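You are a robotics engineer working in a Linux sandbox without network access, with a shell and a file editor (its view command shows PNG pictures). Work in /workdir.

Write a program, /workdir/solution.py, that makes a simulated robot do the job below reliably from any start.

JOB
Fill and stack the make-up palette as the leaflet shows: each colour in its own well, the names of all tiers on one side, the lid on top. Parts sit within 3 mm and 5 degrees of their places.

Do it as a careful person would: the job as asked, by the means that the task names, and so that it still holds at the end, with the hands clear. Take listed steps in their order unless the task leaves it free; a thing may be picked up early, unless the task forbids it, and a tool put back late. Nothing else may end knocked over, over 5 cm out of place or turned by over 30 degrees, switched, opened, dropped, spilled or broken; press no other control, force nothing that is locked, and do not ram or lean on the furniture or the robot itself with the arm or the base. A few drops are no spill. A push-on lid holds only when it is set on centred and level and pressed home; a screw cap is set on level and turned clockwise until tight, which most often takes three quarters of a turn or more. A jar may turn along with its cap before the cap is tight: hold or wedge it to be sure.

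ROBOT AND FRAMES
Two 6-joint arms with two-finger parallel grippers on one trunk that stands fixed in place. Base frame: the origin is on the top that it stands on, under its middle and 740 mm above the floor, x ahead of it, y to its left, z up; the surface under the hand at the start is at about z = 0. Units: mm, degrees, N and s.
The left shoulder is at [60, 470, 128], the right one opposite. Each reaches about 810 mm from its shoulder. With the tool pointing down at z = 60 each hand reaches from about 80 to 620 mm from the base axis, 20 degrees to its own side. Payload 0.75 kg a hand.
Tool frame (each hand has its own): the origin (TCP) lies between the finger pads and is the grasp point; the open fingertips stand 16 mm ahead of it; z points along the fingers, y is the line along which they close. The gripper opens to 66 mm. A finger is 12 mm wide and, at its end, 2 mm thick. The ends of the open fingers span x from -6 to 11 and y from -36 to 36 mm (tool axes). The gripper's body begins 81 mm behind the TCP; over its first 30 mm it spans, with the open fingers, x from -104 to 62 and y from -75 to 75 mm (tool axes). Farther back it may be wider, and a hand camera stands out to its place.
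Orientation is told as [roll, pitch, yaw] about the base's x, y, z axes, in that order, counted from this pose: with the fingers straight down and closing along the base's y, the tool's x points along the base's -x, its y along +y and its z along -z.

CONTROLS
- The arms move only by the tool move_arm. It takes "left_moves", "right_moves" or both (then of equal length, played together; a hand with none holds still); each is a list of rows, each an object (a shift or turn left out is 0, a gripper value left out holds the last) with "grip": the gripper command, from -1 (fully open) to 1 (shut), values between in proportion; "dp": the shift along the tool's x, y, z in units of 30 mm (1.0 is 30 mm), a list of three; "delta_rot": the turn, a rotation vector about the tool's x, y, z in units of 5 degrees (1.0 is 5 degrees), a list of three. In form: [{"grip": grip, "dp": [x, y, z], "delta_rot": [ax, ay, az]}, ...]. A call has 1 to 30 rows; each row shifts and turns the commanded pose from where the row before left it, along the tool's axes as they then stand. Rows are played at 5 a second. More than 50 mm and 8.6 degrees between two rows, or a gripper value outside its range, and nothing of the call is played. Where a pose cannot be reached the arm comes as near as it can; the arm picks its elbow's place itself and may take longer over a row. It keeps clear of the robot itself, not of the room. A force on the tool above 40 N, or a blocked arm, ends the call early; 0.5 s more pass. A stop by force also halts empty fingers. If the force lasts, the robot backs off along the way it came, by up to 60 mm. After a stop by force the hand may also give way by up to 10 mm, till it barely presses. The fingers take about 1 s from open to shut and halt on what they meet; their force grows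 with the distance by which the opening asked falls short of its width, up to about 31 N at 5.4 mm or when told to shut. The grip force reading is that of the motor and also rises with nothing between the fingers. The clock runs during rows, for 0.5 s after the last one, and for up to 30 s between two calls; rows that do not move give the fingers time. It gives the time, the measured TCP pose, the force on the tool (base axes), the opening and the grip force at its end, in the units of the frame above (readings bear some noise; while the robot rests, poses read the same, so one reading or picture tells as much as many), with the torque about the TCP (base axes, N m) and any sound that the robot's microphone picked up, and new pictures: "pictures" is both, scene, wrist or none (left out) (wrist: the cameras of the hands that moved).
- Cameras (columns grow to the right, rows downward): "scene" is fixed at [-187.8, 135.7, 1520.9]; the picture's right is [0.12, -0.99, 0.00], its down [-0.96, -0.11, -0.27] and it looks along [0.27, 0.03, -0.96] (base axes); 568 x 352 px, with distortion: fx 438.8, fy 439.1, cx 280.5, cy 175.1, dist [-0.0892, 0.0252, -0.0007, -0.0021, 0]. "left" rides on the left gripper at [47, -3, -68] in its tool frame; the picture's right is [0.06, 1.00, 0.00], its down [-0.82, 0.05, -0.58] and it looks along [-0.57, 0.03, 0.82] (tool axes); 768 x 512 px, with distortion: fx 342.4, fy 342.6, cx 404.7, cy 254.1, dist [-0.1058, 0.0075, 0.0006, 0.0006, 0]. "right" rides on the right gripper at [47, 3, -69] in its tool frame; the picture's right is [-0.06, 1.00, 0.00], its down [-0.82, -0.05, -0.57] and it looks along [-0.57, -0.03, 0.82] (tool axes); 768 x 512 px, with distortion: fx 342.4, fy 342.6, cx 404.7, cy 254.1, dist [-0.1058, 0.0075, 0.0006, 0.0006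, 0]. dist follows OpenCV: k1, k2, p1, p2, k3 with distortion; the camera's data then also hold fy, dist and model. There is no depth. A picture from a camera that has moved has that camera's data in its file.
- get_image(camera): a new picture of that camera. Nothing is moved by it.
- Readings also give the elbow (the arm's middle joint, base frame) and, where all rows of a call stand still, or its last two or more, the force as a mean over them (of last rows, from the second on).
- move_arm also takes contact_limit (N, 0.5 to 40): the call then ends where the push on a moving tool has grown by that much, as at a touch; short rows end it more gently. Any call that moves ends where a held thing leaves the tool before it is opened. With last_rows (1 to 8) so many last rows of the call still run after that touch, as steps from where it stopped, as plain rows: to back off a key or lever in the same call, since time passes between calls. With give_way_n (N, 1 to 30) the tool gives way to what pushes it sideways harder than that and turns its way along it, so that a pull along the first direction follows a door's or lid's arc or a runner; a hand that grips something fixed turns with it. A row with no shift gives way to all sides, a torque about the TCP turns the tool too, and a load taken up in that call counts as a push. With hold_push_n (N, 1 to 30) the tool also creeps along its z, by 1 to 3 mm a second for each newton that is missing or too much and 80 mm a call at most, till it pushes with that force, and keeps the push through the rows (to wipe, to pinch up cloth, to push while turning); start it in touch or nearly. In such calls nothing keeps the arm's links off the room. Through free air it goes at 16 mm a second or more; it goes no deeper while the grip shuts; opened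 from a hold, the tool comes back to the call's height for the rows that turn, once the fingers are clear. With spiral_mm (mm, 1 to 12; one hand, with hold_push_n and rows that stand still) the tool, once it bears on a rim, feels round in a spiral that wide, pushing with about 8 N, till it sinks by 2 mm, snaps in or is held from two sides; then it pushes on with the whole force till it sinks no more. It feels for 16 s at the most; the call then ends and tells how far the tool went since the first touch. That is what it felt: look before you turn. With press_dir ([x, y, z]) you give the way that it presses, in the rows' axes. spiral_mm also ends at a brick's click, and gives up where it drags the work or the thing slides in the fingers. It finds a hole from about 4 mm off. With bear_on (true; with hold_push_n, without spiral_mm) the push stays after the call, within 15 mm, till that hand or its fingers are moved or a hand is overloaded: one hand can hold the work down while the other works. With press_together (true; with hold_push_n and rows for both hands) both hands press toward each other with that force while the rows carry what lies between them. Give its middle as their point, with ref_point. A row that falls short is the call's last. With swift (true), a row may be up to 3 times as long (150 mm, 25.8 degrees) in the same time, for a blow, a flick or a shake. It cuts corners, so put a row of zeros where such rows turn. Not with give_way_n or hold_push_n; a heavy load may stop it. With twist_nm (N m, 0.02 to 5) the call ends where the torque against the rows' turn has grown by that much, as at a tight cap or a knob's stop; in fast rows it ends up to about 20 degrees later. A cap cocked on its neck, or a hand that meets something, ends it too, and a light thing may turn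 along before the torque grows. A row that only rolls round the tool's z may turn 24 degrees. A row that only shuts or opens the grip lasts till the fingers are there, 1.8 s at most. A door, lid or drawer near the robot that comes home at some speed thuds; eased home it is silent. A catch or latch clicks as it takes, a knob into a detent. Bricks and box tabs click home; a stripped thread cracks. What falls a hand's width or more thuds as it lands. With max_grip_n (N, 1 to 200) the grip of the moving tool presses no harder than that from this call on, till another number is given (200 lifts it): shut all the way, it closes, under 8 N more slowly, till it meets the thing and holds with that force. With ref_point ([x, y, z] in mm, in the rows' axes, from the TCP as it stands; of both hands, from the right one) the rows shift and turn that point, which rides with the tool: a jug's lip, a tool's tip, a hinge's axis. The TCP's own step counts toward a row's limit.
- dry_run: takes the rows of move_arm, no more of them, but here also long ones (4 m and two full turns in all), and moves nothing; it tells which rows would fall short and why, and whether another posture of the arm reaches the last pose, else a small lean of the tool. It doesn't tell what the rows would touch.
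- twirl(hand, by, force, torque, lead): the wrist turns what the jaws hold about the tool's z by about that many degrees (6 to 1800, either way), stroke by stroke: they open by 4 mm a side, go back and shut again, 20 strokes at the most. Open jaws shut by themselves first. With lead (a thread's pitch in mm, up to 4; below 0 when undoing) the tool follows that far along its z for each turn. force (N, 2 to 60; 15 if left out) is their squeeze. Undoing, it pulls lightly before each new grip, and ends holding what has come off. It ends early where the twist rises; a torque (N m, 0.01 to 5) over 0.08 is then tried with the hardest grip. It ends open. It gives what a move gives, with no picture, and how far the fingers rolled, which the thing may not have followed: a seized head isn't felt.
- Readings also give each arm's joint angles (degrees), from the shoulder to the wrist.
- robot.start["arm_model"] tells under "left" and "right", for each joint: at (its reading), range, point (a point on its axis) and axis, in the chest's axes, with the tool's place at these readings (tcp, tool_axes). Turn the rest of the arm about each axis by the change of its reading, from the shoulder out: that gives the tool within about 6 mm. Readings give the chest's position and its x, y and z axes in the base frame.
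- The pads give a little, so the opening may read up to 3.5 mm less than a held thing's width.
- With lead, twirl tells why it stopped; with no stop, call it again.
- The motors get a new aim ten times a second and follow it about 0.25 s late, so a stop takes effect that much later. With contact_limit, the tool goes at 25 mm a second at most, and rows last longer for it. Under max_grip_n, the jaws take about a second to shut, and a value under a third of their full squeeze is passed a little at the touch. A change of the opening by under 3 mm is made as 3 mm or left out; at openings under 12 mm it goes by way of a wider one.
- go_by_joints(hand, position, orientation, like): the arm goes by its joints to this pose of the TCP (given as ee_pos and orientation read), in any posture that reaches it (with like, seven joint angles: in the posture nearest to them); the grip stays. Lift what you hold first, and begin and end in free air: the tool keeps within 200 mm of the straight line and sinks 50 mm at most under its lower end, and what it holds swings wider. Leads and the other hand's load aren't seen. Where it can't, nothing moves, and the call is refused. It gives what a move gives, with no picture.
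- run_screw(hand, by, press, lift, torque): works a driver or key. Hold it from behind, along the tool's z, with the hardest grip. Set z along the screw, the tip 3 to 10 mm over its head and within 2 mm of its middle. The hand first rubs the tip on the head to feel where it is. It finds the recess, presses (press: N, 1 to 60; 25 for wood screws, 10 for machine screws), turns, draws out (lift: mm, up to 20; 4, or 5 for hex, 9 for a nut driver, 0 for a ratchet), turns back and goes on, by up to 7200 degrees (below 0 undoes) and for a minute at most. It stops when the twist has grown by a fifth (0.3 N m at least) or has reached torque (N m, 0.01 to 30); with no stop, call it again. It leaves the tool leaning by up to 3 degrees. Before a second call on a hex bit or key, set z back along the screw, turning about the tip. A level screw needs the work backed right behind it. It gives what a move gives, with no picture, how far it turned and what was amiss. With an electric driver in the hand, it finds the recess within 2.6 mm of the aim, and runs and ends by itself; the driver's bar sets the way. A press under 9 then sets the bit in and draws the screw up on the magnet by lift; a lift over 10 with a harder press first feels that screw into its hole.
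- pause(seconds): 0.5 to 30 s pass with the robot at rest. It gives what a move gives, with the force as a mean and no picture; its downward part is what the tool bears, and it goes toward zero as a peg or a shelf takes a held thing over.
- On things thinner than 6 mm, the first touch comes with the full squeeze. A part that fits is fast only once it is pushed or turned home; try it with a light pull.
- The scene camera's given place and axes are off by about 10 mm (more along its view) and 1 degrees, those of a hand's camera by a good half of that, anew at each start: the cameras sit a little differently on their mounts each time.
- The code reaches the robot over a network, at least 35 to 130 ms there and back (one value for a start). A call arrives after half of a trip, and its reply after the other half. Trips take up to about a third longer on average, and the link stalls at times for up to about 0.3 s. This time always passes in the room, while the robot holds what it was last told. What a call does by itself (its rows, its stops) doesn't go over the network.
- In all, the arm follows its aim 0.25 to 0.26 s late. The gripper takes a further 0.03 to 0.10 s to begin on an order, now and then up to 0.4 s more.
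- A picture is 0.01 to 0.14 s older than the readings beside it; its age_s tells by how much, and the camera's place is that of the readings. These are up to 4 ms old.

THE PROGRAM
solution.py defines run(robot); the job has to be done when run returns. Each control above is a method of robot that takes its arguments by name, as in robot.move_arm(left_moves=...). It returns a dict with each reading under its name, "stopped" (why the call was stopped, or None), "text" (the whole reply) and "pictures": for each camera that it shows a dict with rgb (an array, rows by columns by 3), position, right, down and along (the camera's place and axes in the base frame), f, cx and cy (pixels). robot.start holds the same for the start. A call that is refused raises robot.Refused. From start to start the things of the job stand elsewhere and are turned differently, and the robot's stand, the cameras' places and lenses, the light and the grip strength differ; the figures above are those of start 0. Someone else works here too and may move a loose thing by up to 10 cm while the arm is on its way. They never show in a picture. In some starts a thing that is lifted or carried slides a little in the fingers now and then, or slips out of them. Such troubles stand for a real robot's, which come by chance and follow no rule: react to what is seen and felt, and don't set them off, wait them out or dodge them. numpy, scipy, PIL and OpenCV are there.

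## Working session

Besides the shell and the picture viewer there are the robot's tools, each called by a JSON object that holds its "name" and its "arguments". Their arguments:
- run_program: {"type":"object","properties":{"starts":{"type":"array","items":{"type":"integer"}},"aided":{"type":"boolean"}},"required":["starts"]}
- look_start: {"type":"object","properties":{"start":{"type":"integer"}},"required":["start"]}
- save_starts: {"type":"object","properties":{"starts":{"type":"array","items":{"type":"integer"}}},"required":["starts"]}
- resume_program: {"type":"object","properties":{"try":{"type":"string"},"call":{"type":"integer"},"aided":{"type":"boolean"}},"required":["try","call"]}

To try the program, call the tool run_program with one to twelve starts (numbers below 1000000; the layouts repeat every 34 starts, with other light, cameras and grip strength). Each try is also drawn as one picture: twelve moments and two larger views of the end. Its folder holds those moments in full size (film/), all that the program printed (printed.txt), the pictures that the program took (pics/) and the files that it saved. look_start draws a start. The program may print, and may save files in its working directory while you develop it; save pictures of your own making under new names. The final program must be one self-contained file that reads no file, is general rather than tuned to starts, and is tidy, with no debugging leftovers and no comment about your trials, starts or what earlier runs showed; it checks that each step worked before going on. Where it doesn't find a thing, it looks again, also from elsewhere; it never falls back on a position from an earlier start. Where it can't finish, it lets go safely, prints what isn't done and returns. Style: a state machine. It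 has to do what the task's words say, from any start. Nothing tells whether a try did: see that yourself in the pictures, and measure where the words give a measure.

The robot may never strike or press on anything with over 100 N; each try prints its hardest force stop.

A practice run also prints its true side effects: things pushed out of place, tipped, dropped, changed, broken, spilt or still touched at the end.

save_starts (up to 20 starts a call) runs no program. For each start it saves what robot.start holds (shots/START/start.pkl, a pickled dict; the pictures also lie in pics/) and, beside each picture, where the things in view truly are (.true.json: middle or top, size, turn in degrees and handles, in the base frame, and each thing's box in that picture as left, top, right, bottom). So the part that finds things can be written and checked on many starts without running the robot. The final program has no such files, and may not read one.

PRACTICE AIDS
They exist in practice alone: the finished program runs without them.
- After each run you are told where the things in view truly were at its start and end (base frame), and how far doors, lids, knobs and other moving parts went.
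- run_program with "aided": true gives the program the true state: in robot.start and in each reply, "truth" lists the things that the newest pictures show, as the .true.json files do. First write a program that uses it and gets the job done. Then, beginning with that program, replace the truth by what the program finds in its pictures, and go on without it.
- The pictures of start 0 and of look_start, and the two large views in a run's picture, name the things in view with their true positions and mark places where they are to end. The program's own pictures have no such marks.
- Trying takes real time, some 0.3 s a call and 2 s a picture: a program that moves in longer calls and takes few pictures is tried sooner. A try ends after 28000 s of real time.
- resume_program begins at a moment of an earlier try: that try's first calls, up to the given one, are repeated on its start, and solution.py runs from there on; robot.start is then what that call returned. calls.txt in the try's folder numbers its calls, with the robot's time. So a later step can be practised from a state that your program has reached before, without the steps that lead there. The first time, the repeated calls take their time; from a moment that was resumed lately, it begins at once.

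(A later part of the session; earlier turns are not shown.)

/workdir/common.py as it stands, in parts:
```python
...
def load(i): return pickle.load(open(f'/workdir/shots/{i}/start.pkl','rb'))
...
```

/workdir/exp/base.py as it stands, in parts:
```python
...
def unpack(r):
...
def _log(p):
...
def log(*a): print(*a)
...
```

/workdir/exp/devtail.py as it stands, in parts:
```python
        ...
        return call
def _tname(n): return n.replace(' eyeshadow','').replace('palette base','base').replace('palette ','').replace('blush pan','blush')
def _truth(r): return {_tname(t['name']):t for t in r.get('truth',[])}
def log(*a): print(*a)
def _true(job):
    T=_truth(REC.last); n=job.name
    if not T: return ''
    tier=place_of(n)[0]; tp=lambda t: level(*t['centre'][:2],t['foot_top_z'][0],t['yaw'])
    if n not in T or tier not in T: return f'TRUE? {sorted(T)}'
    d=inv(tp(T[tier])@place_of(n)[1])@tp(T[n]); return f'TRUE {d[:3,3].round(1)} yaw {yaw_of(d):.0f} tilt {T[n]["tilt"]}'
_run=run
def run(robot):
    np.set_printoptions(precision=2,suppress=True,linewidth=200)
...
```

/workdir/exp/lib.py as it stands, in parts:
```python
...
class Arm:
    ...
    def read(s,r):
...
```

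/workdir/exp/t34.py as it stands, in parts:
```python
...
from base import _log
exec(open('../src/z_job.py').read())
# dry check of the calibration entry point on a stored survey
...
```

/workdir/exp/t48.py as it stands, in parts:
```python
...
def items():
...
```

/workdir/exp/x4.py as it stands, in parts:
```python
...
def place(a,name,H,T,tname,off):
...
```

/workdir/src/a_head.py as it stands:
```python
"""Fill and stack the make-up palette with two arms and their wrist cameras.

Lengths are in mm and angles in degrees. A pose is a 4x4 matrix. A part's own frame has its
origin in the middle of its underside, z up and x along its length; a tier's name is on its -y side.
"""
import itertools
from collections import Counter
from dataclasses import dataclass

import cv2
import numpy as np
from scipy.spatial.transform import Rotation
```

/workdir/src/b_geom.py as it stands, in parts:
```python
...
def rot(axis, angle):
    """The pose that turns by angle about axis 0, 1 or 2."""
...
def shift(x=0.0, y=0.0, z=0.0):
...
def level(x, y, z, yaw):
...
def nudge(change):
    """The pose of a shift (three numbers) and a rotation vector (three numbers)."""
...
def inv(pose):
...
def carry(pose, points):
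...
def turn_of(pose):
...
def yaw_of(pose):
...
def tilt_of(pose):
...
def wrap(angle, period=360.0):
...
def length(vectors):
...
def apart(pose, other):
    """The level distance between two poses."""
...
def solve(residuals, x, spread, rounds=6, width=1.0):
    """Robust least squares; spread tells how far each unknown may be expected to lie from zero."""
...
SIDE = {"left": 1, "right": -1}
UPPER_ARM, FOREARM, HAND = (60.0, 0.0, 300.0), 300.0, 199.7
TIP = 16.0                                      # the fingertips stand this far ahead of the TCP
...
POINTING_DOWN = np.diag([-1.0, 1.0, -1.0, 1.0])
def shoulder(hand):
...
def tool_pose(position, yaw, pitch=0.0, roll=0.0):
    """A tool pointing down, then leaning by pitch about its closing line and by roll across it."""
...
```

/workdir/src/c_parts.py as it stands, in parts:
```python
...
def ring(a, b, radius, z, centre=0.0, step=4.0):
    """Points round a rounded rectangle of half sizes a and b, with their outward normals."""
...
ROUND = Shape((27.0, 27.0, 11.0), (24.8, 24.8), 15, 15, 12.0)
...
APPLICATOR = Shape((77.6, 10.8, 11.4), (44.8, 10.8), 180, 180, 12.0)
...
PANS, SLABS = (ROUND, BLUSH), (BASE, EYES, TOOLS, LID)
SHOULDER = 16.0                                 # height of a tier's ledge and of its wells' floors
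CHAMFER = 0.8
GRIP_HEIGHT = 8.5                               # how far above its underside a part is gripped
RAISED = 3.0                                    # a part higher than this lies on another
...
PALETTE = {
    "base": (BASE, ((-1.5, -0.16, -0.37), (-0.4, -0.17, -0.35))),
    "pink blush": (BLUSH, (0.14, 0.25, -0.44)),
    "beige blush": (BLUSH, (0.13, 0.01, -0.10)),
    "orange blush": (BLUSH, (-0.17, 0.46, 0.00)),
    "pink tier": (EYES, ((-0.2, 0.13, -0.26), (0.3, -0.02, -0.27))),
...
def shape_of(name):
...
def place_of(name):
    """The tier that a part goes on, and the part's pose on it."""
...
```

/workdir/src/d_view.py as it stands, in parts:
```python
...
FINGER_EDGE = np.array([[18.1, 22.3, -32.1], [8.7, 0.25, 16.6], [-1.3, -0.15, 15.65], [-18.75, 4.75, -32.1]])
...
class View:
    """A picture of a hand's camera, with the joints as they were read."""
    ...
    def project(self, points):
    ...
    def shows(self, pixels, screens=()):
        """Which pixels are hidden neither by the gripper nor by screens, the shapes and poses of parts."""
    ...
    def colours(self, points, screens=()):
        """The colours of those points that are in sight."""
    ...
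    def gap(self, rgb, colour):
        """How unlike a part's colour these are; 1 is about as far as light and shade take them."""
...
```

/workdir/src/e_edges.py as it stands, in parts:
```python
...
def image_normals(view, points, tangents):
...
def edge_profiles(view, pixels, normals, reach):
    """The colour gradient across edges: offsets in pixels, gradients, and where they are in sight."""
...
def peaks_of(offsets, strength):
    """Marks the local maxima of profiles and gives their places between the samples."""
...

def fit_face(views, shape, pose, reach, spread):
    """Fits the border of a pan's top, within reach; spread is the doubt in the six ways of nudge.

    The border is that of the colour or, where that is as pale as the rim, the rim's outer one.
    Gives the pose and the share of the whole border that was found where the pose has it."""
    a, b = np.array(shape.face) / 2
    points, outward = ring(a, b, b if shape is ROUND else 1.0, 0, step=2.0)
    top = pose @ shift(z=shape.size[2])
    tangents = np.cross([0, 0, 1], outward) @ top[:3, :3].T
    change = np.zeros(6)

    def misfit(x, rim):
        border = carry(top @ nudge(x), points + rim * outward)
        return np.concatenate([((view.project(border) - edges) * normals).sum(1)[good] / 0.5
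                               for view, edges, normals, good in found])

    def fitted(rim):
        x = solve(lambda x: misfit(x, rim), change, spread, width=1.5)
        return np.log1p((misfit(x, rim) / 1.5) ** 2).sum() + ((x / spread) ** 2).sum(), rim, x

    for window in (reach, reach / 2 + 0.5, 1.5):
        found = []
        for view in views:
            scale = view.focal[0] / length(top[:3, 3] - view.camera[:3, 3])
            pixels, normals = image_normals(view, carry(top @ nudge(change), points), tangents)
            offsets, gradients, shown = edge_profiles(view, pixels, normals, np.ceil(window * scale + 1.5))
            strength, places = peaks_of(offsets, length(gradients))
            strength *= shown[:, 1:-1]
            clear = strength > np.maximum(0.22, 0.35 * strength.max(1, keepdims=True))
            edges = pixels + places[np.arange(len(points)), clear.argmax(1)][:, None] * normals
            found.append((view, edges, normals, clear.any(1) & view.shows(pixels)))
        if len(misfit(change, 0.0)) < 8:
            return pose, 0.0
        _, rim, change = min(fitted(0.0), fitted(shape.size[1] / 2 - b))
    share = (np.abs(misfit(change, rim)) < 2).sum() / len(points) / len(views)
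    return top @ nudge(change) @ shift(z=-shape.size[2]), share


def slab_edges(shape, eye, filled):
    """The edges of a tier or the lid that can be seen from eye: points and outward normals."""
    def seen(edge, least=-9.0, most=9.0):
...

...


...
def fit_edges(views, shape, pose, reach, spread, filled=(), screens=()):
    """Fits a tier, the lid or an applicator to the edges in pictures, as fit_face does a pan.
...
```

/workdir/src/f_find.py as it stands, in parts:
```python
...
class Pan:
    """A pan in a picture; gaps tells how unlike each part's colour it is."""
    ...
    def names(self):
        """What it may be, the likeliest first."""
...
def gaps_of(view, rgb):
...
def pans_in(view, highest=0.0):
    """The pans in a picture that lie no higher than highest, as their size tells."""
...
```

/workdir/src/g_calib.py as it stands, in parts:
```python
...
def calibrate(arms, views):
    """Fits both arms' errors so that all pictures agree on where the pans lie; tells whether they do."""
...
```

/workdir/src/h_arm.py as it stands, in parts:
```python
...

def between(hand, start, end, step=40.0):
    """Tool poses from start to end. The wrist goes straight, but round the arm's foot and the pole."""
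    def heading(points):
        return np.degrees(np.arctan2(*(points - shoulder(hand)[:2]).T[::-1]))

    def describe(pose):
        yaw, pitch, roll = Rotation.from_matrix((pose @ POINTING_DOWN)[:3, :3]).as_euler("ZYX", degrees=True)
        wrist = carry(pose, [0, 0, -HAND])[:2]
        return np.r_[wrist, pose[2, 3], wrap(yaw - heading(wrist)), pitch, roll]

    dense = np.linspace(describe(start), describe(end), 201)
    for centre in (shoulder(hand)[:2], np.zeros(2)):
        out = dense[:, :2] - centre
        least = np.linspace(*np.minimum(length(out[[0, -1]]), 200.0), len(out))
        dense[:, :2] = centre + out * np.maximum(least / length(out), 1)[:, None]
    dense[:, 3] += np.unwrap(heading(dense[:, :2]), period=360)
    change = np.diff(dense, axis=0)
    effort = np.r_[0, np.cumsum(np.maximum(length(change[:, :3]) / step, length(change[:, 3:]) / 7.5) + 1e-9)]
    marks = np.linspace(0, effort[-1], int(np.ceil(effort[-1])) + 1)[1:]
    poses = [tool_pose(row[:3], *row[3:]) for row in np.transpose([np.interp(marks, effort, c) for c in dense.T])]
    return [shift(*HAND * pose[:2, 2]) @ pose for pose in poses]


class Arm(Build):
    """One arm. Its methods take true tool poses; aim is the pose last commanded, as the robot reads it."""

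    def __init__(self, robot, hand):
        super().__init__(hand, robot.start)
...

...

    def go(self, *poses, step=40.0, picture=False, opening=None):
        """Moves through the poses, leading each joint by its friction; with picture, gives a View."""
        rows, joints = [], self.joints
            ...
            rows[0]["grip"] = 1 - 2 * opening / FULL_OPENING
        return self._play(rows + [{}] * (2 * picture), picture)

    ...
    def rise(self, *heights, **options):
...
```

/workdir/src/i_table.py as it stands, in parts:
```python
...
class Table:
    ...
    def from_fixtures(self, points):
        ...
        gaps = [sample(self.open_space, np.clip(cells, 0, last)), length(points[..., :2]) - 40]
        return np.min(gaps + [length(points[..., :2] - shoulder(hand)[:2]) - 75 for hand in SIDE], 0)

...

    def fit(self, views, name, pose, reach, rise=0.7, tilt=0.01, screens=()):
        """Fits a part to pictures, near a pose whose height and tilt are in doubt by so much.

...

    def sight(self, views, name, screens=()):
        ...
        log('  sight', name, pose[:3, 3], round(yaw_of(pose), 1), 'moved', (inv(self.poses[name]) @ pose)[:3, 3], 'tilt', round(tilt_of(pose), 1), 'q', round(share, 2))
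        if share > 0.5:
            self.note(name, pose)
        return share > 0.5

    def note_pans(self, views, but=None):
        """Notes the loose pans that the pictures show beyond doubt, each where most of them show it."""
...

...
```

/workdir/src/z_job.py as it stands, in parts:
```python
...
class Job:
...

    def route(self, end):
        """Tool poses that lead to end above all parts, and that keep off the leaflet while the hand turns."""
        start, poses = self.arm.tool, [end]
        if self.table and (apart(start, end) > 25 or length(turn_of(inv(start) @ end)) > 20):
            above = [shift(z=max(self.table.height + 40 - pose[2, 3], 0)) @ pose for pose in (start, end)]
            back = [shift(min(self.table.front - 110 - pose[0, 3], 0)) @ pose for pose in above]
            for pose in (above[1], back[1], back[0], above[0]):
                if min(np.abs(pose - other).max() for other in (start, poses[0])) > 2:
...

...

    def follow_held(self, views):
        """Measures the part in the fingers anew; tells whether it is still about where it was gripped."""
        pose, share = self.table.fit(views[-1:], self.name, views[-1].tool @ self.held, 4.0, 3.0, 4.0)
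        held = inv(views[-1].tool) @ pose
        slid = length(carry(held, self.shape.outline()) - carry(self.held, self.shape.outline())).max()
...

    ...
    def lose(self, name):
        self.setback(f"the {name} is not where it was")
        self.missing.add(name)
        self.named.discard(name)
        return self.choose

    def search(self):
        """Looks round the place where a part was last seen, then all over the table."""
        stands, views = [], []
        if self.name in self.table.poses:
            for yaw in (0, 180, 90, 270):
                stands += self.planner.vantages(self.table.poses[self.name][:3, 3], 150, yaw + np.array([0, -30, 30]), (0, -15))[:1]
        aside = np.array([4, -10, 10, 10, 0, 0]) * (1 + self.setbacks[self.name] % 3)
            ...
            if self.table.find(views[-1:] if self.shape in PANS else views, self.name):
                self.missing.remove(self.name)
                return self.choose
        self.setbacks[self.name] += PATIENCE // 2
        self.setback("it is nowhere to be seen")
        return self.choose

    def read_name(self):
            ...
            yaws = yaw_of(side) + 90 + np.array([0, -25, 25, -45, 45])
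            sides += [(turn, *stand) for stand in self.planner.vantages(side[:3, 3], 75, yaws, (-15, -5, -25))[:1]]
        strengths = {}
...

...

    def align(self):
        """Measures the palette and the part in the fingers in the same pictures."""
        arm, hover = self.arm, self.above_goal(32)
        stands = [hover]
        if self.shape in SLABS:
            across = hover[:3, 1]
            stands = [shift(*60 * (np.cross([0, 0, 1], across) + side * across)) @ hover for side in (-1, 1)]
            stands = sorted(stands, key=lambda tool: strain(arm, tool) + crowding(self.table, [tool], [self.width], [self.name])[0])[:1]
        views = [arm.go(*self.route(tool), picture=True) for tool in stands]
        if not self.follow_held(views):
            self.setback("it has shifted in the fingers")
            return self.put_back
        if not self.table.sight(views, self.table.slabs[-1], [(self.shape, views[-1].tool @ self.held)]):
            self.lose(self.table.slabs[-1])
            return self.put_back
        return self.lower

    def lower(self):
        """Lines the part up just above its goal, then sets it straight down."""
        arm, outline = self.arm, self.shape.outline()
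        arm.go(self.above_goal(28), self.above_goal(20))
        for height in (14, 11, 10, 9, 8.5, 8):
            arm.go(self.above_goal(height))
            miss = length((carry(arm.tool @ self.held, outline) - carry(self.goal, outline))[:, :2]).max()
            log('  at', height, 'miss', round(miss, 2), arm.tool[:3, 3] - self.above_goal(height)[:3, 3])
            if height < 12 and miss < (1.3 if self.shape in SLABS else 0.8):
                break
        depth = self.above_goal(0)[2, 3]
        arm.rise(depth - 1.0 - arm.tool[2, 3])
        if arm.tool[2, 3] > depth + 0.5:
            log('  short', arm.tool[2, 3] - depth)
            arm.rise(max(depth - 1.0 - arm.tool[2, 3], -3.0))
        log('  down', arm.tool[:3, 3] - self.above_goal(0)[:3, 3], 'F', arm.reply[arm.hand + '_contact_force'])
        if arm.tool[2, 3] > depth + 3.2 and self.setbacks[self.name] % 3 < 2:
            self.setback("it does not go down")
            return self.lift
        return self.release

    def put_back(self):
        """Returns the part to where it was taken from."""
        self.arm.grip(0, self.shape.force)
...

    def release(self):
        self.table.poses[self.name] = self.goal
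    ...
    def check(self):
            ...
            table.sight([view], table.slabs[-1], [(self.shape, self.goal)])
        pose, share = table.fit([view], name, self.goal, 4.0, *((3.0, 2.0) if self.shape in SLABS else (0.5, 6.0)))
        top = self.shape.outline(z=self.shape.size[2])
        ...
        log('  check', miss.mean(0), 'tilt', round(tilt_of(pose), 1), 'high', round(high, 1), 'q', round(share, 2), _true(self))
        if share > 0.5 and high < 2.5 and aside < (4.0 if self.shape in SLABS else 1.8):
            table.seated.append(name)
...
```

```bash
cd /workdir && python3 - <<'EOF'
import re
def sub(f,a,b,n=1):
    s=open(f).read(); assert s.count(a)>=1,(f,a); open(f,'w').write(s.replace(a,b,n))
s=open('src/e_edges.py').read()
i=s.index('def fit_face'); j=s.index('def slab_edges')
new='''def fit_face(views, shape, pose, reach, spread):
    """Fits the border of a pan's top, within reach; spread is the doubt in the six ways of nudge.

    The first edge from the inside, by hue or by brightness too, is the colour's or else the metal rim's.
    Gives the pose and the share of the whole border that was found where the pose has it."""
    a, b = np.array(shape.face) / 2
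    points, outward = ring(a, b, b if shape is ROUND else 1.0, 0, step=2.0)
    top, total = pose @ shift(z=shape.size[2]), len(points) * len(views)
    tangents = np.cross([0, 0, 1], outward) @ top[:3, :3].T

    def fitted(brightness, rim):
        found = []
        for view, pixels, normals, offsets, gradients, shown in profiles:
            strength, places = peaks_of(offsets, length(gradients - (1 - brightness) * gradients.mean(2, keepdims=True)))
            strength *= shown[:, 1:-1]
            clear = strength > np.maximum(0.15, 0.35 * strength.max(1, keepdims=True))
            edges = pixels + places[np.arange(len(points)), clear.argmax(1)][:, None] * normals
            good = clear.any(1) & view.shows(pixels)
            found.append((view, (points + rim * outward)[good], edges[good], normals[good]))

        def misfit(x):
            return np.concatenate([((view.project(carry(top @ nudge(x), border)) - edges) * normals).sum(1) / 0.5
                                   for view, border, edges, normals in found])

        x = solve(misfit, change, spread, width=1.5)
        errors = misfit(x)
        cost = np.log1p((errors / 1.5) ** 2).sum() + total - len(errors) + ((x / spread) ** 2).sum()
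        return cost, x, (np.abs(errors) < 2).sum() / total

    change = np.zeros(6)
    for window in (reach, reach / 2 + 0.5, 1.5):
        profiles = []
        for view in views:
            scale = view.focal[0] / length(top[:3, 3] - view.camera[:3, 3])
            pixels, normals = image_normals(view, carry(top @ nudge(change), points), tangents)
            profiles.append((view, pixels, normals, *edge_profiles(view, pixels, normals, np.ceil(window * scale + 1.5))))
        fits = [fitted(brightness, rim) for brightness in (1.0, 0.15) for rim in (0.0, shape.size[1] / 2 - b)]
        _, change, share = min(fits, key=lambda fit: fit[0])
    return top @ nudge(change) @ shift(z=-shape.size[2]), share


'''
open('src/e_edges.py','w').write(s[:i]+new+s[j:])
EOF
cat > exp/t51.py <<'EOF'
exec(open('/workdir/exp/base.py').read())
# survey recall and calibration with the new fit
for s in (3,8,13):
    L=list(_log(f'/workdir/runs/016_start{s}/log.pk'))[:39]
    class R: start=unpack(L[0][2])
    arms={h:Arm(R,h) for h in SIDE}
    views=[View(arms[h],unpack(r)) for n,k,r in L[1:] for h in (r.get('pictures') or ()) if h in SIDE]
    t0=time.time(); print(calibrate(list(arms.values()),views),time.time()-t0)
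    t0=time.time(); print(sum(len(pans_in(v)) for v in views),time.time()-t0)
    print({h:arms[h].errors-e for h,e in pickle.load(open(f'v/err_016_start{s}.pkl','rb')).items()})
EOF
timeout 570 python3 exp/t51.py
```

```text
  calibration [(array([0.3 , 0.54]), np.float64(0.99), array([-0.05, -0.06, -0.25,  0.21, -0.01, -4.3 ,  2.45, -1.21, -1.18,  0.21,  0.34, -0.3 ,  0.47, -0.9 , -0.53,  0.04,  0.09])), (array([0.29, 0.57]), np.float64(0.99), array([ 0.66,  0.22, -0.46, -2.23, -0.21,  1.49,  0.38,  5.03, -5.15, -0.44, -0.12, -0.33, -0.67,  0.94, -0.71, -0.12, -0.06]))]
True 14.380318403244019
126 13.010141372680664
{'left': array([-0.01, -0.05, -0.01,  0.01,  0.01,  0.01,  0.01, -0.02,  0.03, -0.01,  0.  , -0.01, -0.02,  0.  , -0.06,  0.02,  0.05]), 'right': array([-0.01,  0.06, -0.02,  0.02,  0.03,  0.01,  0.03, -0.01,  0.01, -0.02,  0.01,  0.  ,  0.03,  0.01, -0.23,  0.06, -0.02])}
  calibration [(array([0.33, 0.61]), np.float64(0.99), array([-1.3 , -0.36, -0.53,  3.69, -0.5 , -1.78,  6.65,  4.18, -8.73,  0.26,  0.43, -0.21, -1.54, -1.9 , -1.26,  0.24,  0.44])), (array([0.28, 0.5 ]), np.float64(0.99), array([-0.17,  0.16, -0.29, -0.25,  1.17,  0.5 ,  5.04,  0.94, -1.16,  0.35, -0.17,  0.67,  1.4 ,  1.94, -0.92,  0.03, -0.11]))]
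True 16.123183250427246
127 9.961746454238892
{'left': array([ 0.  ,  0.06, -0.02,  0.02,  0.02, -0.  ,  0.  ,  0.02,  0.01, -0.  , -0.01, -0.  ,  0.01,  0.01, -0.03, -0.05, -0.02]), 'right': array([ 0.  ,  0.1 , -0.05, -0.  ,  0.01, -0.  ,  0.01, -0.01, -0.01, -0.  ,  0.  , -0.  , -0.01, -0.02, -0.07,  0.07, -0.03])}
  calibration [(array([0.24, 0.48]), np.float64(0.99), array([-0.1 , -0.25, -0.41,  0.14,  1.41,  0.48,  0.17,  3.81, -0.56,  0.07, -0.01,  0.03, -0.34,  0.04, -1.03,  0.11,  0.33])), (array([0.33, 0.49]), np.float64(0.99), array([-0.37, -0.39,  0.22,  0.72,  1.09, -0.76,  0.54,  3.5 , -6.54, -0.19,  0.32,  0.39,  0.48, -0.11, -0.44,  0.14,  0.29]))]
True 12.656652688980103
118 10.058316469192505
{'left': array([ 0.01,  0.08, -0.06,  0.  ,  0.02, -0.  ,  0.02,  0.02, -0.  , -0.01, -0.01,  0.01, -0.  ,  0.04,  0.09, -0.06,  0.05]), 'right': array([-0.01, -0.05,  0.01,  0.02,  0.01, -0.02,  0.02,  0.03, -0.01, -0.01, -0.01,  0.01,  0.  , -0.05, -0.64, -0.  , -0.  ])}
```

```bash
cd /workdir && cat > exp/ed.py <<'EOF'
def sub(f,a,b,n=1):
    f='/workdir/src/'+f; s=open(f).read(); assert s.count(a)>=1,(f,a); assert n!=1 or s.count(a)==1,('many',f,a); open(f,'w').write(s.replace(a,b))
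def block(f,a,b,new):
    f='/workdir/src/'+f; s=open(f).read(); i=s.index(a); j=s.index(b,i+1) if b else len(s); open(f,'w').write(s[:i]+new+s[j:])
EOF
python3 - <<'EOF'
exec(open('/workdir/exp/ed.py').read())
sub('a_head.py','from collections import Counter\n','from collections import Counter\nfrom contextlib import suppress\n')
sub('c_parts.py','CHAMFER = 0.8\nGRIP_HEIGHT = 8.5 ','DEPTH = 5.0                                     # depth of a well\nCHAMFER = 0.8\nGRIP_HEIGHT = 9.0 ')
block('h_arm.py','def between(','class Arm(','''def between(hand, start, end, step=40.0):
    """Tool poses from start to end. The wrist goes straight, but round the arm's foot and the pole."""
    def heading(points):
        return np.degrees(np.arctan2(*(points - shoulder(hand)[:2]).T[::-1]))

    def describe(pose):
        yaw, pitch, roll = Rotation.from_matrix((pose @ POINTING_DOWN)[:3, :3]).as_euler("ZYX", degrees=True)
        wrist = carry(pose, [0, 0, -HAND])[:2]
        return np.r_[wrist, pose[2, 3], wrap(yaw - heading(wrist)), pitch, roll]

    dense = np.linspace(describe(start), describe(end), 201)
    yaws, pitches = np.radians([dense[:, 3] + heading(dense[:, :2]), dense[:, 4]])
    to_tool = -HAND * np.transpose(np.sin(pitches) * [np.cos(yaws), np.sin(yaws)])
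    for offset in (0, to_tool):
        for centre, radius in berths(hand):
            out = dense[:, :2] + offset - centre
            least = np.linspace(*np.minimum(length(out[[0, -1]]), radius), len(out))
            dense[:, :2] += out * np.maximum(least / length(out) - 1, 0)[:, None]
    dense[:, 3] += np.unwrap(heading(dense[:, :2]), period=360)
    change = np.diff(dense, axis=0)
    effort = np.r_[0, np.cumsum(np.maximum(length(change[:, :3]) / step, length(change[:, 3:]) / 7.5) + 1e-9)]
    marks = np.linspace(0, effort[-1], int(np.ceil(effort[-1])) + 1)[1:]
    poses = [tool_pose(row[:3], *row[3:]) for row in np.transpose([np.interp(marks, effort, c) for c in dense.T])]
    return [shift(*HAND * pose[:2, 2]) @ pose for pose in poses]


''')
sub('h_arm.py','def between(','''def berths(hand):
    """The arm's foot and the pole, each with the distance at which a tier can be turned beside it."""
    return (shoulder(hand)[:2], 225.0), (np.zeros(2), 175.0)


def between(''')
sub('h_arm.py','''    def go(self, *poses, step=40.0, picture=False, opening=None):
        """Moves through the poses, leading each joint by its friction; with picture, gives a View."""''','''    def go(self, *poses, step=40.0, picture=False, opening=None, **options):
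        """Moves through the poses, leading each joint by its friction, and comes to rest; with picture, gives a View."""''')
sub('h_arm.py','return self._play(rows + [{}] * (2 * picture), picture)','return self._play(rows + [{}] * 3, picture, **options)')
sub('i_table.py','''        return np.min(gaps + [length(points[..., :2] - shoulder(hand)[:2]) - 75 for hand in SIDE], 0)''','''        foot = np.maximum(105 - 0.3 * points[..., 2], 78)
        return np.min(gaps + [length(points[..., :2] - shoulder(hand)[:2]) - foot for hand in SIDE], 0)''')
block('i_table.py','    def fit(self','    def note_pans(','''    def _contents(self, name, pose):
        """The shapes and poses of the parts in a tier at this pose."""
        return [(shape_of(part), pose @ place_of(part)[1]) for part in self.seated[1:] if place_of(part)[0] == name]

    def fit(self, views, name, pose, reach, rise=0.7, tilt=0.01, screens=()):
        """Fits a part's edges to pictures, near a pose whose height and tilt are in doubt by so much.

        Gives the pose and how well it is borne out: over a half where the part is there."""
        shape, spread = shape_of(name), np.array([reach, reach, rise, tilt, tilt, reach])
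        if shape in PANS:
            return fit_face(views, shape, pose, reach, spread)
        filled = [round(place[0, 3], 1) for _, place in self._contents(name, np.eye(4))]
        return fit_edges(views, shape, pose, reach, spread, filled, [*screens, *self._contents(name, pose)])

    def has_colour(self, views, name, pose, screens=()):
        """Whether the pictures show a part's own colour at this pose, as far as they show the place."""
        shape, colour = PALETTE[name]
        points = shape.outline(-4.0 if shape is APPLICATOR else -7.0, shape.size[2])
        points = carry(pose, points[np.abs(points[:, 0]) < shape.face[0] / 2])
        verdicts = []
        for view in views:
            rgb = view.colours(points, [*screens, *self._contents(name, pose)])
            if len(rgb) > 5 and shape in PANS:
                verdicts.append(name in Pan(view, shape, pose, gaps_of(view, np.median(rgb, 0))).names())
            elif len(rgb) > 5:
                verdicts.append(np.median(view.gap(rgb, colour)) < 1.8)
        return any(verdicts) or not verdicts

    def sight(self, views, name, screens=()):
        """Measures a part anew; tells whether the pictures show it near where it was."""
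        pose = self.poses[name]
        if name in self.seated:
            pose, share = self.fit(views, name, upright(pose, SHOULDER * self.slabs.index(name)), 5.0, screens=screens)
        elif pose[2, 3] < RAISED:
            pose, share = self.fit(views, name, upright(pose, 0.0), 5.0, screens=screens)
        else:
            pose, share = self.fit(views, name, pose, 5.0, 4.0, 10.0, screens)
        there = share > 0.5 and (name in self.seated or self.has_colour(views, name, pose, screens))
        log('  sight', name, pose[:3, 3], round(yaw_of(pose), 1), 'moved', (inv(self.poses[name]) @ pose)[:3, 3], 'tilt', round(tilt_of(pose), 1), 'q', round(share, 2), there)
        if there:
            self.note(name, pose)
        return there

''')
sub('i_table.py','''                    if share > 0.5:
                        yield pose''','''                    if share > 0.5 and self.has_colour(near[:2], name, pose):
                        yield pose''')

# the job
sub('z_job.py','''    def route(self, end):
        """Tool poses that lead to end above all parts, and that keep off the leaflet while the hand turns."""''','''    def roomy(self, tool):
        """The tool pose nearest to this one that is well off the leaflet, the pole and the arm's foot."""
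        for centre, radius in berths(self.arm.hand):
            out = tool[:2, 3] - centre
            tool = shift(*out * max(radius / length(out) - 1, 0)) @ tool
        return shift(min(self.table.front - 110 - tool[0, 3], 0)) @ tool

    def route(self, end):
        """Tool poses that lead to end above all parts, by way of places where the hand has room to turn."""''')
sub('z_job.py','''            back = [shift(min(self.table.front - 110 - pose[0, 3], 0)) @ pose for pose in above]
            for pose in (above[1], back[1], back[0], above[0]):''','''            detour = [self.roomy(pose) for pose in above] if apart(start, end) > 100 or turn > 20 else []
            for pose in (above[1], *detour[::-1], above[0]):''')
sub('z_job.py','''        start, poses = self.arm.tool, [end]
        if self.table and (apart(start, end) > 25 or length(turn_of(inv(start) @ end)) > 20):''','''        start, poses = self.arm.tool, [end]
        turn = length(turn_of(inv(start) @ end))
        if self.table and (apart(start, end) > 25 or turn > 20):''')
sub('z_job.py','''    def follow_held(self, views):
        """Measures the part in the fingers anew; tells whether it is still about where it was gripped."""
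        pose, share = self.table.fit(views[-1:], self.name, views[-1].tool @ self.held, 4.0, 3.0, 4.0)
        held = inv(views[-1].tool) @ pose''','''    def fingertips(self):
        """How high the lowest corner of the fingertips stands over the underside of the part that they hold."""
        corners = [(x, side * self.width / 2, TIP) for x in FINGER_EDGE[1:3, 0] for side in (-1, 1)]
        return carry(inv(self.held), corners)[:, 2].min()

    def hindrance(self, tool):
        """The cost of a tool pose with the part in the fingers."""
        room = self.table.from_fixtures(carry(tool @ self.held, self.shape.outline())).min()
        return strain(self.arm, tool) + crowding(self.table, [tool], [self.width], [self.name])[0] + max(15 - room, 0) ** 2 / 5

    def follow_held(self, view):
        """Measures the part in the fingers anew; tells whether it is still about where it was gripped."""
        pose, share = self.table.fit([view], self.name, view.tool @ self.held, 4.0, 3.0, 4.0)
        held = inv(view.tool) @ pose''')
sub('z_job.py','''        self.missing.add(name)
        self.named.discard(name)
''','''        self.missing.add(name)
''')
sub('z_job.py','''        stands, views = [], []
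        if self.name in self.table.poses:
            for yaw in (0, 180, 90, 270):
                stands += self.planner.vantages(self.table.poses[self.name][:3, 3], 150, yaw + np.array([0, -30, 30]), (0, -15))[:1]''','''        stands, views, before = [], [], self.table.poses.get(self.name)
        if before is not None:
            for yaw in (0, 180, 90, 270):
                stands += self.planner.vantages(before[:3, 3], 150, yaw + np.array([0, -30, 30]), (0, -15))[:1]''')
sub('z_job.py','''                self.missing.remove(self.name)
''','''                self.missing.remove(self.name)
                if before is None or abs(wrap(yaw_of(before) - yaw_of(self.table.poses[self.name]))) > 30:
                    self.named.discard(self.name)
''')
sub('z_job.py','vantages(side[:3, 3], 75,','vantages(side[:3, 3], 85,')
block('z_job.py','    def align(self):','    def release(self):','''    def align(self):
        """Measures the palette and the part in the fingers in the same picture."""
        arm, hover, below = self.arm, self.above_goal(32), self.table.slabs[-1]
        across = hover[:3, 1]
        stands = [(0 if self.shape in PANS else 6, hover)]
        for ahead, aside in itertools.product((60, 30, 0), (-1, 1)):
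            offset = ahead * np.cross([0, 0, 1], across) + aside * (self.width + 66) / 2 * across
            stands.append((3 - ahead / 30, shift(*offset) @ hover))
        for _, tool in sorted(stands, key=lambda stand: stand[0] + self.hindrance(stand[1]))[:2]:
            view = arm.go(*self.route(tool), picture=True)
            if not self.follow_held(view) or (self.shape not in SLABS and self.fingertips() < DEPTH / 2):
                self.setback("it does not sit well in the fingers")
                return self.put_back
            if self.table.sight([view], below, [(self.shape, view.tool @ self.held)]):
                return self.lower
        self.lose(below)
        return self.put_back

    def lower(self):
        """Lines the part up just above its goal, then sets it straight down."""
        arm, outline = self.arm, self.shape.outline()
        arm.go(self.above_goal(28), self.above_goal(20))
        for height in (14, 11, 10, 9, 8.5, 8):
            arm.go(self.above_goal(height))
            miss = length((carry(arm.tool @ self.held, outline) - carry(self.goal, outline))[:, :2]).max()
            log('  at', height, 'miss', round(miss, 2), arm.tool[:3, 3] - self.above_goal(height)[:3, 3])
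            if height < 12 and miss < (1.3 if self.shape in SLABS else 0.8):
                break
        floor = DEPTH if self.plan.spot is None and self.shape not in SLABS else 0.0
        home = self.above_goal(0)[2, 3]
        end = home + max(floor - self.fingertips(), -0.5)
        with suppress(Blocked):
            arm.rise(end - arm.tool[2, 3], contact_limit=25)
            if arm.tool[2, 3] > end + 1.0:
                log('  short', arm.tool[2, 3] - end)
                arm.rise(max(end - arm.tool[2, 3], -2.5), contact_limit=20)
        log('  down', arm.tool[:3, 3] - self.above_goal(0)[:3, 3], 'tips', round(self.fingertips(), 1), 'F', arm.reply[arm.hand + '_contact_force'])
        if arm.tool[2, 3] > home + 3.4 and self.setbacks[self.name] % 3 < 2:
            self.setback("it does not go down")
            return self.lift
        return self.release

    def put_back(self):
        """Returns the part to where it was taken from or, if that was not the bare table, to a free spot."""
        self.arm.grip(0, self.shape.force)
        if not self.holding():
            return self.recover
        spot = upright(self.table.poses[self.name])
        if spot[2, 3] >= RAISED:
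            spots = [free @ rot(2, turn) for free in self.planner.free_spots(self.name, 6) for turn in range(0, 360, self.shape.step)]
            spot = min(spots, key=lambda free: self.hindrance(free @ inv(self.held)), default=spot)
        self.plan.spot, self.plan.end_turn = spot, 0
        return self.lift

''')
sub('z_job.py','''*((3.0, 2.0) if self.shape in SLABS else (0.5, 6.0)))''','''*((3.0, 2.0) if self.shape in SLABS else (0.8, 6.0)))''')
sub('z_job.py','high < 2.5 and','high < 2.8 and')
EOF
sed -i 's/def _tname(n): return n.replace/def _tname(n): return n.replace/' exp/devtail.py; grep -o '"name": "[^"]*pplic[^"]*"' -r shots/0 | sort | uniq | head -3; cat mk.sh; ./mk.sh; python3 -c "import solution"
```

```text
#!/bin/bash
# mk.sh [experiment file]  -> solution.py with the dev harness; mk.sh final -> tidy program
cd /workdir
if [ "$1" = final ]; then cat src/*.py | grep -v '^ *log(' > solution.py
elif [ -n "$1" ]; then cat src/*.py "$@" exp/devtail.py > solution.py
else cat src/*.py exp/devtail.py > solution.py; fi
python -m py_compile solution.py
```

```bash
cd /workdir && python3 - <<'EOF'
exec(open('/workdir/exp/base.py').read())
L=list(_log('/workdir/runs/016_start8/log.pk'))
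print({t['name'] for n,k,r in L for t in r.get('truth',[])})
print([t for t in L[469][2]['truth'] if 'ppl' in t['name'] or 'white' in t['name']])
EOF
```

```text
{'silver eyeshadow pan', 'pink palette tier', 'green eyeshadow pan', 'brown eyeshadow pan', 'eyeshadow applicator', 'palette base', 'cream eyeshadow pan', 'pink blush pan', 'beige blush pan', 'orange blush pan', 'yellow eyeshadow pan', 'teal palette tier', 'blue eyeshadow pan', 'purple eyeshadow pan', 'black eyeshadow pan', 'white palette tier', 'red eyeshadow pan', 'orange eyeshadow pan'}
[{'name': 'white palette tier', 'centre': [279.0, 32.0, 59.0], 'size': [200.0, 54.0, 21.0], 'yaw': 85.0, 'tilt': 0, 'foot_top_z': [48.0, 69.0]}]
```

```bash
cd /workdir && python3 - <<'EOF'
s=open('exp/devtail.py').read()
i=s.index('def _true('); j=s.index('_run=run')
s=s[:i]+'''def _true(job):
    T=[(_tname(t['name']),t) for t in REC.last.get('truth',[])]; n=job.name
    if not T: return ''
    tier=place_of(n)[0]; tp=lambda t: level(*t['centre'][:2],t['foot_top_z'][0],t['yaw'])
    own=[t for k,t in T if k==n or ('applicator' in k and 'applicator' in n) or ('lid' in k and n=='lid')]; under=[t for k,t in T if k==tier]
    if not own or not under: return 'TRUE?'
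    d,t=min(((inv(tp(under[0])@place_of(n)[1])@tp(t),t) for t in own),key=lambda e:length(e[0][:3,3])); return f'TRUE {d[:3,3].round(1)} yaw {yaw_of(d):.0f} tilt {t["tilt"]}'
'''+s[j:]
open('exp/devtail.py','w').write(s)
EOF
./mk.sh
```

```text
(no output)
```

{"name": "run_program", "arguments": {"starts": [3,6,8,13], "aided": true}}

```text
start 3: the program ran to its end; ended at 1448 s after 704 calls; force stops 0; side effects: none; picture: runs/017_start3/film.png
truly, at the start (base frame, mm): palette base middle [221.0, 118.0, 11.0], turned -5.0 degrees; pink blush pan middle [350.0, 35.0, 5.0], turned 27.0 degrees; beige blush pan middle [425.0, 81.0, 5.0], turned -172.0 degrees; orange blush pan middle [501.0, 333.0, 5.0], turned -143.0 degrees; pink palette tier middle [258.0, 502.0, 11.0], turned -75.0 degrees; yellow eyeshadow pan middle [648.0, -108.0, 6.0], turned -7.0 degrees; orange eyeshadow pan middle [265.0, 217.0, 6.0], turned 107.0 degrees; red eyeshadow pan middle [403.0, -202.0, 6.0], turned 69.0 degrees; brown eyeshadow pan middle [237.0, 355.0, 6.0], turned -171.0 degrees; teal palette tier middle [355.0, 410.0, 11.0], turned -90.0 degrees; silver eyeshadow pan middle [554.0, -157.0, 6.0], turned -122.0 degrees; green eyeshadow pan middle [137.0, 223.0, 6.0], turned 128.0 degrees; blue eyeshadow pan middle [567.0, -102.0, 6.0], turned -54.0 degrees; purple eyeshadow pan middle [454.0, 184.0, 6.0], turned 168.0 degrees; black eyeshadow pan middle [504.0, 116.0, 6.0], turned -41.0 degrees; white palette tier middle [175.0, -177.0, 11.0], turned 145.0 degrees
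truly, at the end (base frame, mm): palette base middle [221.0, 119.0, 11.0], turned -5.0 degrees; pink palette tier middle [222.0, 119.0, 27.0], turned -4.0 degrees; teal palette tier middle [222.0, 119.0, 43.0], turned -4.0 degrees; white palette tier middle [222.0, 119.0, 59.0], turned -4.0 degrees; palette lid middle [221.0, 119.0, 72.0], turned 176.0 degrees; face tissues box middle [700.0, -430.0, 60.0], turned -81.0 degrees
calls 704 real 1359
F [1.0, -0.2, 3.7]
RELEASE lid [call 700]
CHECK lid [call 702]
  check [-0.31  0.09 -0.18] tilt 0.6 high 0.9 q 0.86 TRUE?
CHOOSE lid [call 703]
FINISH lid [call 703]
The palette is filled and closed.

start 6: the program ran to its end; ended at 1042 s after 477 calls; force stops 0; side effects: none; picture: runs/017_start6/film.png
truly, at the start (base frame, mm): palette base middle [197.0, -57.0, 11.0], turned -132.0 degrees; pink blush pan middle [347.0, -42.0, 5.0], turned 74.0 degrees; beige blush pan middle [483.0, 2.0, 5.0], turned -1.0 degrees; orange blush pan middle [367.0, -131.0, 5.0], turned 98.0 degrees; pink palette tier middle [178.0, 222.0, 11.0], turned 119.0 degrees; cream eyeshadow pan middle [465.0, 284.0, 6.0], turned 64.0 degrees; yellow eyeshadow pan middle [280.0, -231.0, 6.0], turned -57.0 degrees; orange eyeshadow pan middle [344.0, 378.0, 6.0], turned 42.0 degrees; red eyeshadow pan middle [498.0, -182.0, 6.0], turned -80.0 degrees; brown eyeshadow pan middle [409.0, 68.0, 6.0], turned 42.0 degrees; teal palette tier middle [376.0, 195.0, 11.0], turned -175.0 degrees; silver eyeshadow pan middle [406.0, 6.0, 6.0], turned 120.0 degrees; green eyeshadow pan middle [420.0, 124.0, 6.0], turned 136.0 degrees; blue eyeshadow pan middle [348.0, -212.0, 6.0], turned 164.0 degrees; purple eyeshadow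 pan middle [551.0, 261.0, 6.0], turned -45.0 degrees; black eyeshadow pan middle [354.0, 122.0, 6.0], turned 133.0 degrees
truly, at the end (base frame, mm): palette base middle [197.0, -57.0, 11.0], turned -132.0 degrees; pink palette tier middle [197.0, -57.0, 27.0], turned -132.0 degrees; teal palette tier middle [197.0, -57.0, 43.0], turned -132.0 degrees; blue eyeshadow pan middle [198.0, -57.0, 54.0], turned 4.0 degrees; purple eyeshadow pan middle [173.0, -85.0, 54.0], turned 64.0 degrees; black eyeshadow pan middle [149.0, -111.0, 54.0], turned -19.0 degrees; white palette tier middle [197.0, -58.0, 59.0], turned -132.0 degrees; palette lid middle [197.0, -58.0, 72.0], turned 48.0 degrees; face tissues box middle [700.0, -580.0, 60.0], turned -81.0 degrees; pen pot middle [700.0, 580.0, 50.0], turned -99.0 degrees
calls 477 real 979
 F [0.4, 2.2, 4.4]
RELEASE lid [call 473]
CHECK lid [call 475]
  check [ 0.25 -0.15  0.1 ] tilt 0.6 high 1.1 q 0.86 TRUE?
CHOOSE lid [call 476]
FINISH lid [call 476]
The palette is filled and closed.

start 8: the program ran to its end; ended at 1243 s after 575 calls; force stops 0; side effects: none; picture: runs/017_start8/film.png
truly, at the start (base frame, mm): palette base middle [283.0, 30.0, 11.0], turned 85.0 degrees; pink blush pan middle [465.0, 53.0, 5.0], turned 49.0 degrees; beige blush pan middle [475.0, 301.0, 5.0], turned -91.0 degrees; orange blush pan middle [371.0, 150.0, 5.0], turned -12.0 degrees; pink palette tier middle [125.0, 288.0, 11.0], turned 26.0 degrees; cream eyeshadow pan middle [116.0, 23.0, 6.0], turned -86.0 degrees; yellow eyeshadow pan middle [554.0, -232.0, 6.0], turned -156.0 degrees; orange eyeshadow pan middle [424.0, 349.0, 6.0], turned 128.0 degrees; red eyeshadow pan middle [82.0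, 118.0, 6.0], turned -56.0 degrees; brown eyeshadow pan middle [425.0, -301.0, 6.0], turned 52.0 degrees; teal palette tier middle [281.0, 299.0, 11.0], turned -92.0 degrees; silver eyeshadow pan middle [363.0, -438.0, 6.0], turned 145.0 degrees; green eyeshadow pan middle [373.0, 14.0, 6.0], turned -162.0 degrees; blue eyeshadow pan middle [255.0, -377.0, 6.0], turned 62.0 degrees; purple eyeshadow pan middle [196.0, 73.0, 6.0], turned 32.0 degrees; black eyeshadow pan middle [196.0, -66.0, 6.0], turned -179.0 degrees
truly, at the end (base frame, mm): palette base middle [283.0, 30.0, 11.0], turned 85.0 degrees; pink palette tier middle [283.0, 30.0, 27.0], turned 85.0 degrees; teal palette tier middle [283.0, 30.0, 43.0], turned 85.0 degrees; white palette tier middle [282.0, 30.0, 59.0], turned 85.0 degrees; eyeshadow applicator middle [287.0, 77.0, 69.0], turned 86.0 degrees; eyeshadow applicator middle [278.0, -17.0, 69.0], turned 85.0 degrees; palette lid middle [282.0, 29.0, 72.0], turned -95.0 degrees; face tissues box middle [650.0, -580.0, 60.0], turned -81.0 degrees; pen pot middle [650.0, 580.0, 50.0], turned -99.0 degrees
calls 575 real 1143
F [3.7, 8.0, 11.4]
RELEASE lid [call 571]
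CHECK lid [call 573]
  check [-0.08 -0.42  0.22] tilt 0.5 high 1.1 q 0.86 TRUE?
CHOOSE lid [call 574]
FINISH lid [call 574]
The palette is filled and closed.

start 13: the program ran to its end; ended at 1304 s after 625 calls; force stops 0; side effects: none; picture: runs/017_start13/film.png
truly, at the start (base frame, mm): palette base middle [149.0, 226.0, 11.0], turned -66.0 degrees; pink blush pan middle [440.0, 247.0, 5.0], turned 1.0 degrees; beige blush pan middle [359.0, 100.0, 5.0], turned -142.0 degrees; orange blush pan middle [534.0, 434.0, 5.0], turned 29.0 degrees; pink palette tier middle [271.0, 370.0, 11.0], turned -93.0 degrees; cream eyeshadow pan middle [186.0, 364.0, 6.0], turned -43.0 degrees; yellow eyeshadow pan middle [124.0, -70.0, 6.0], turned -14.0 degrees; orange eyeshadow pan middle [391.0, 459.0, 6.0], turned 70.0 degrees; red eyeshadow pan middle [392.0, 10.0, 6.0], turned 143.0 degrees; brown eyeshadow pan middle [248.0, 228.0, 6.0], turned -100.0 degrees; teal palette tier middle [450.0, 542.0, 11.0], turned 3.0 degrees; silver eyeshadow pan middle [425.0, -54.0, 6.0], turned 129.0 degrees; green eyeshadow pan middle [298.0, 161.0, 6.0], turned 84.0 degrees; blue eyeshadow pan middle [352.0, 295.0, 6.0], turned 87.0 degrees; purple eyeshadow pan middle [383.0, 379.0, 6.0], turned -155.0 degrees; black eyeshadow pan middle [278.0, 91.0, 6.0], turned 155.0 degrees
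truly, at the end (base frame, mm): palette base middle [149.0, 226.0, 11.0], turned -66.0 degrees; pink palette tier middle [150.0, 226.0, 27.0], turned -66.0 degrees; teal palette tier middle [150.0, 226.0, 43.0], turned -66.0 degrees; white palette tier middle [150.0, 226.0, 59.0], turned -66.0 degrees; palette lid middle [150.0, 226.0, 72.0], turned 114.0 degrees; face tissues box middle [700.0, -430.0, 60.0], turned -81.0 degrees
calls 625 real 1249
 [-0.6, 0.1, 10.7]
RELEASE lid [call 621]
CHECK lid [call 623]
  check [ 1.31 -1.04 -0.29] tilt 0.5 high 0.6 q 0.87 TRUE?
CHOOSE lid [call 624]
FINISH lid [call 624]
The palette is filled and closed.
```

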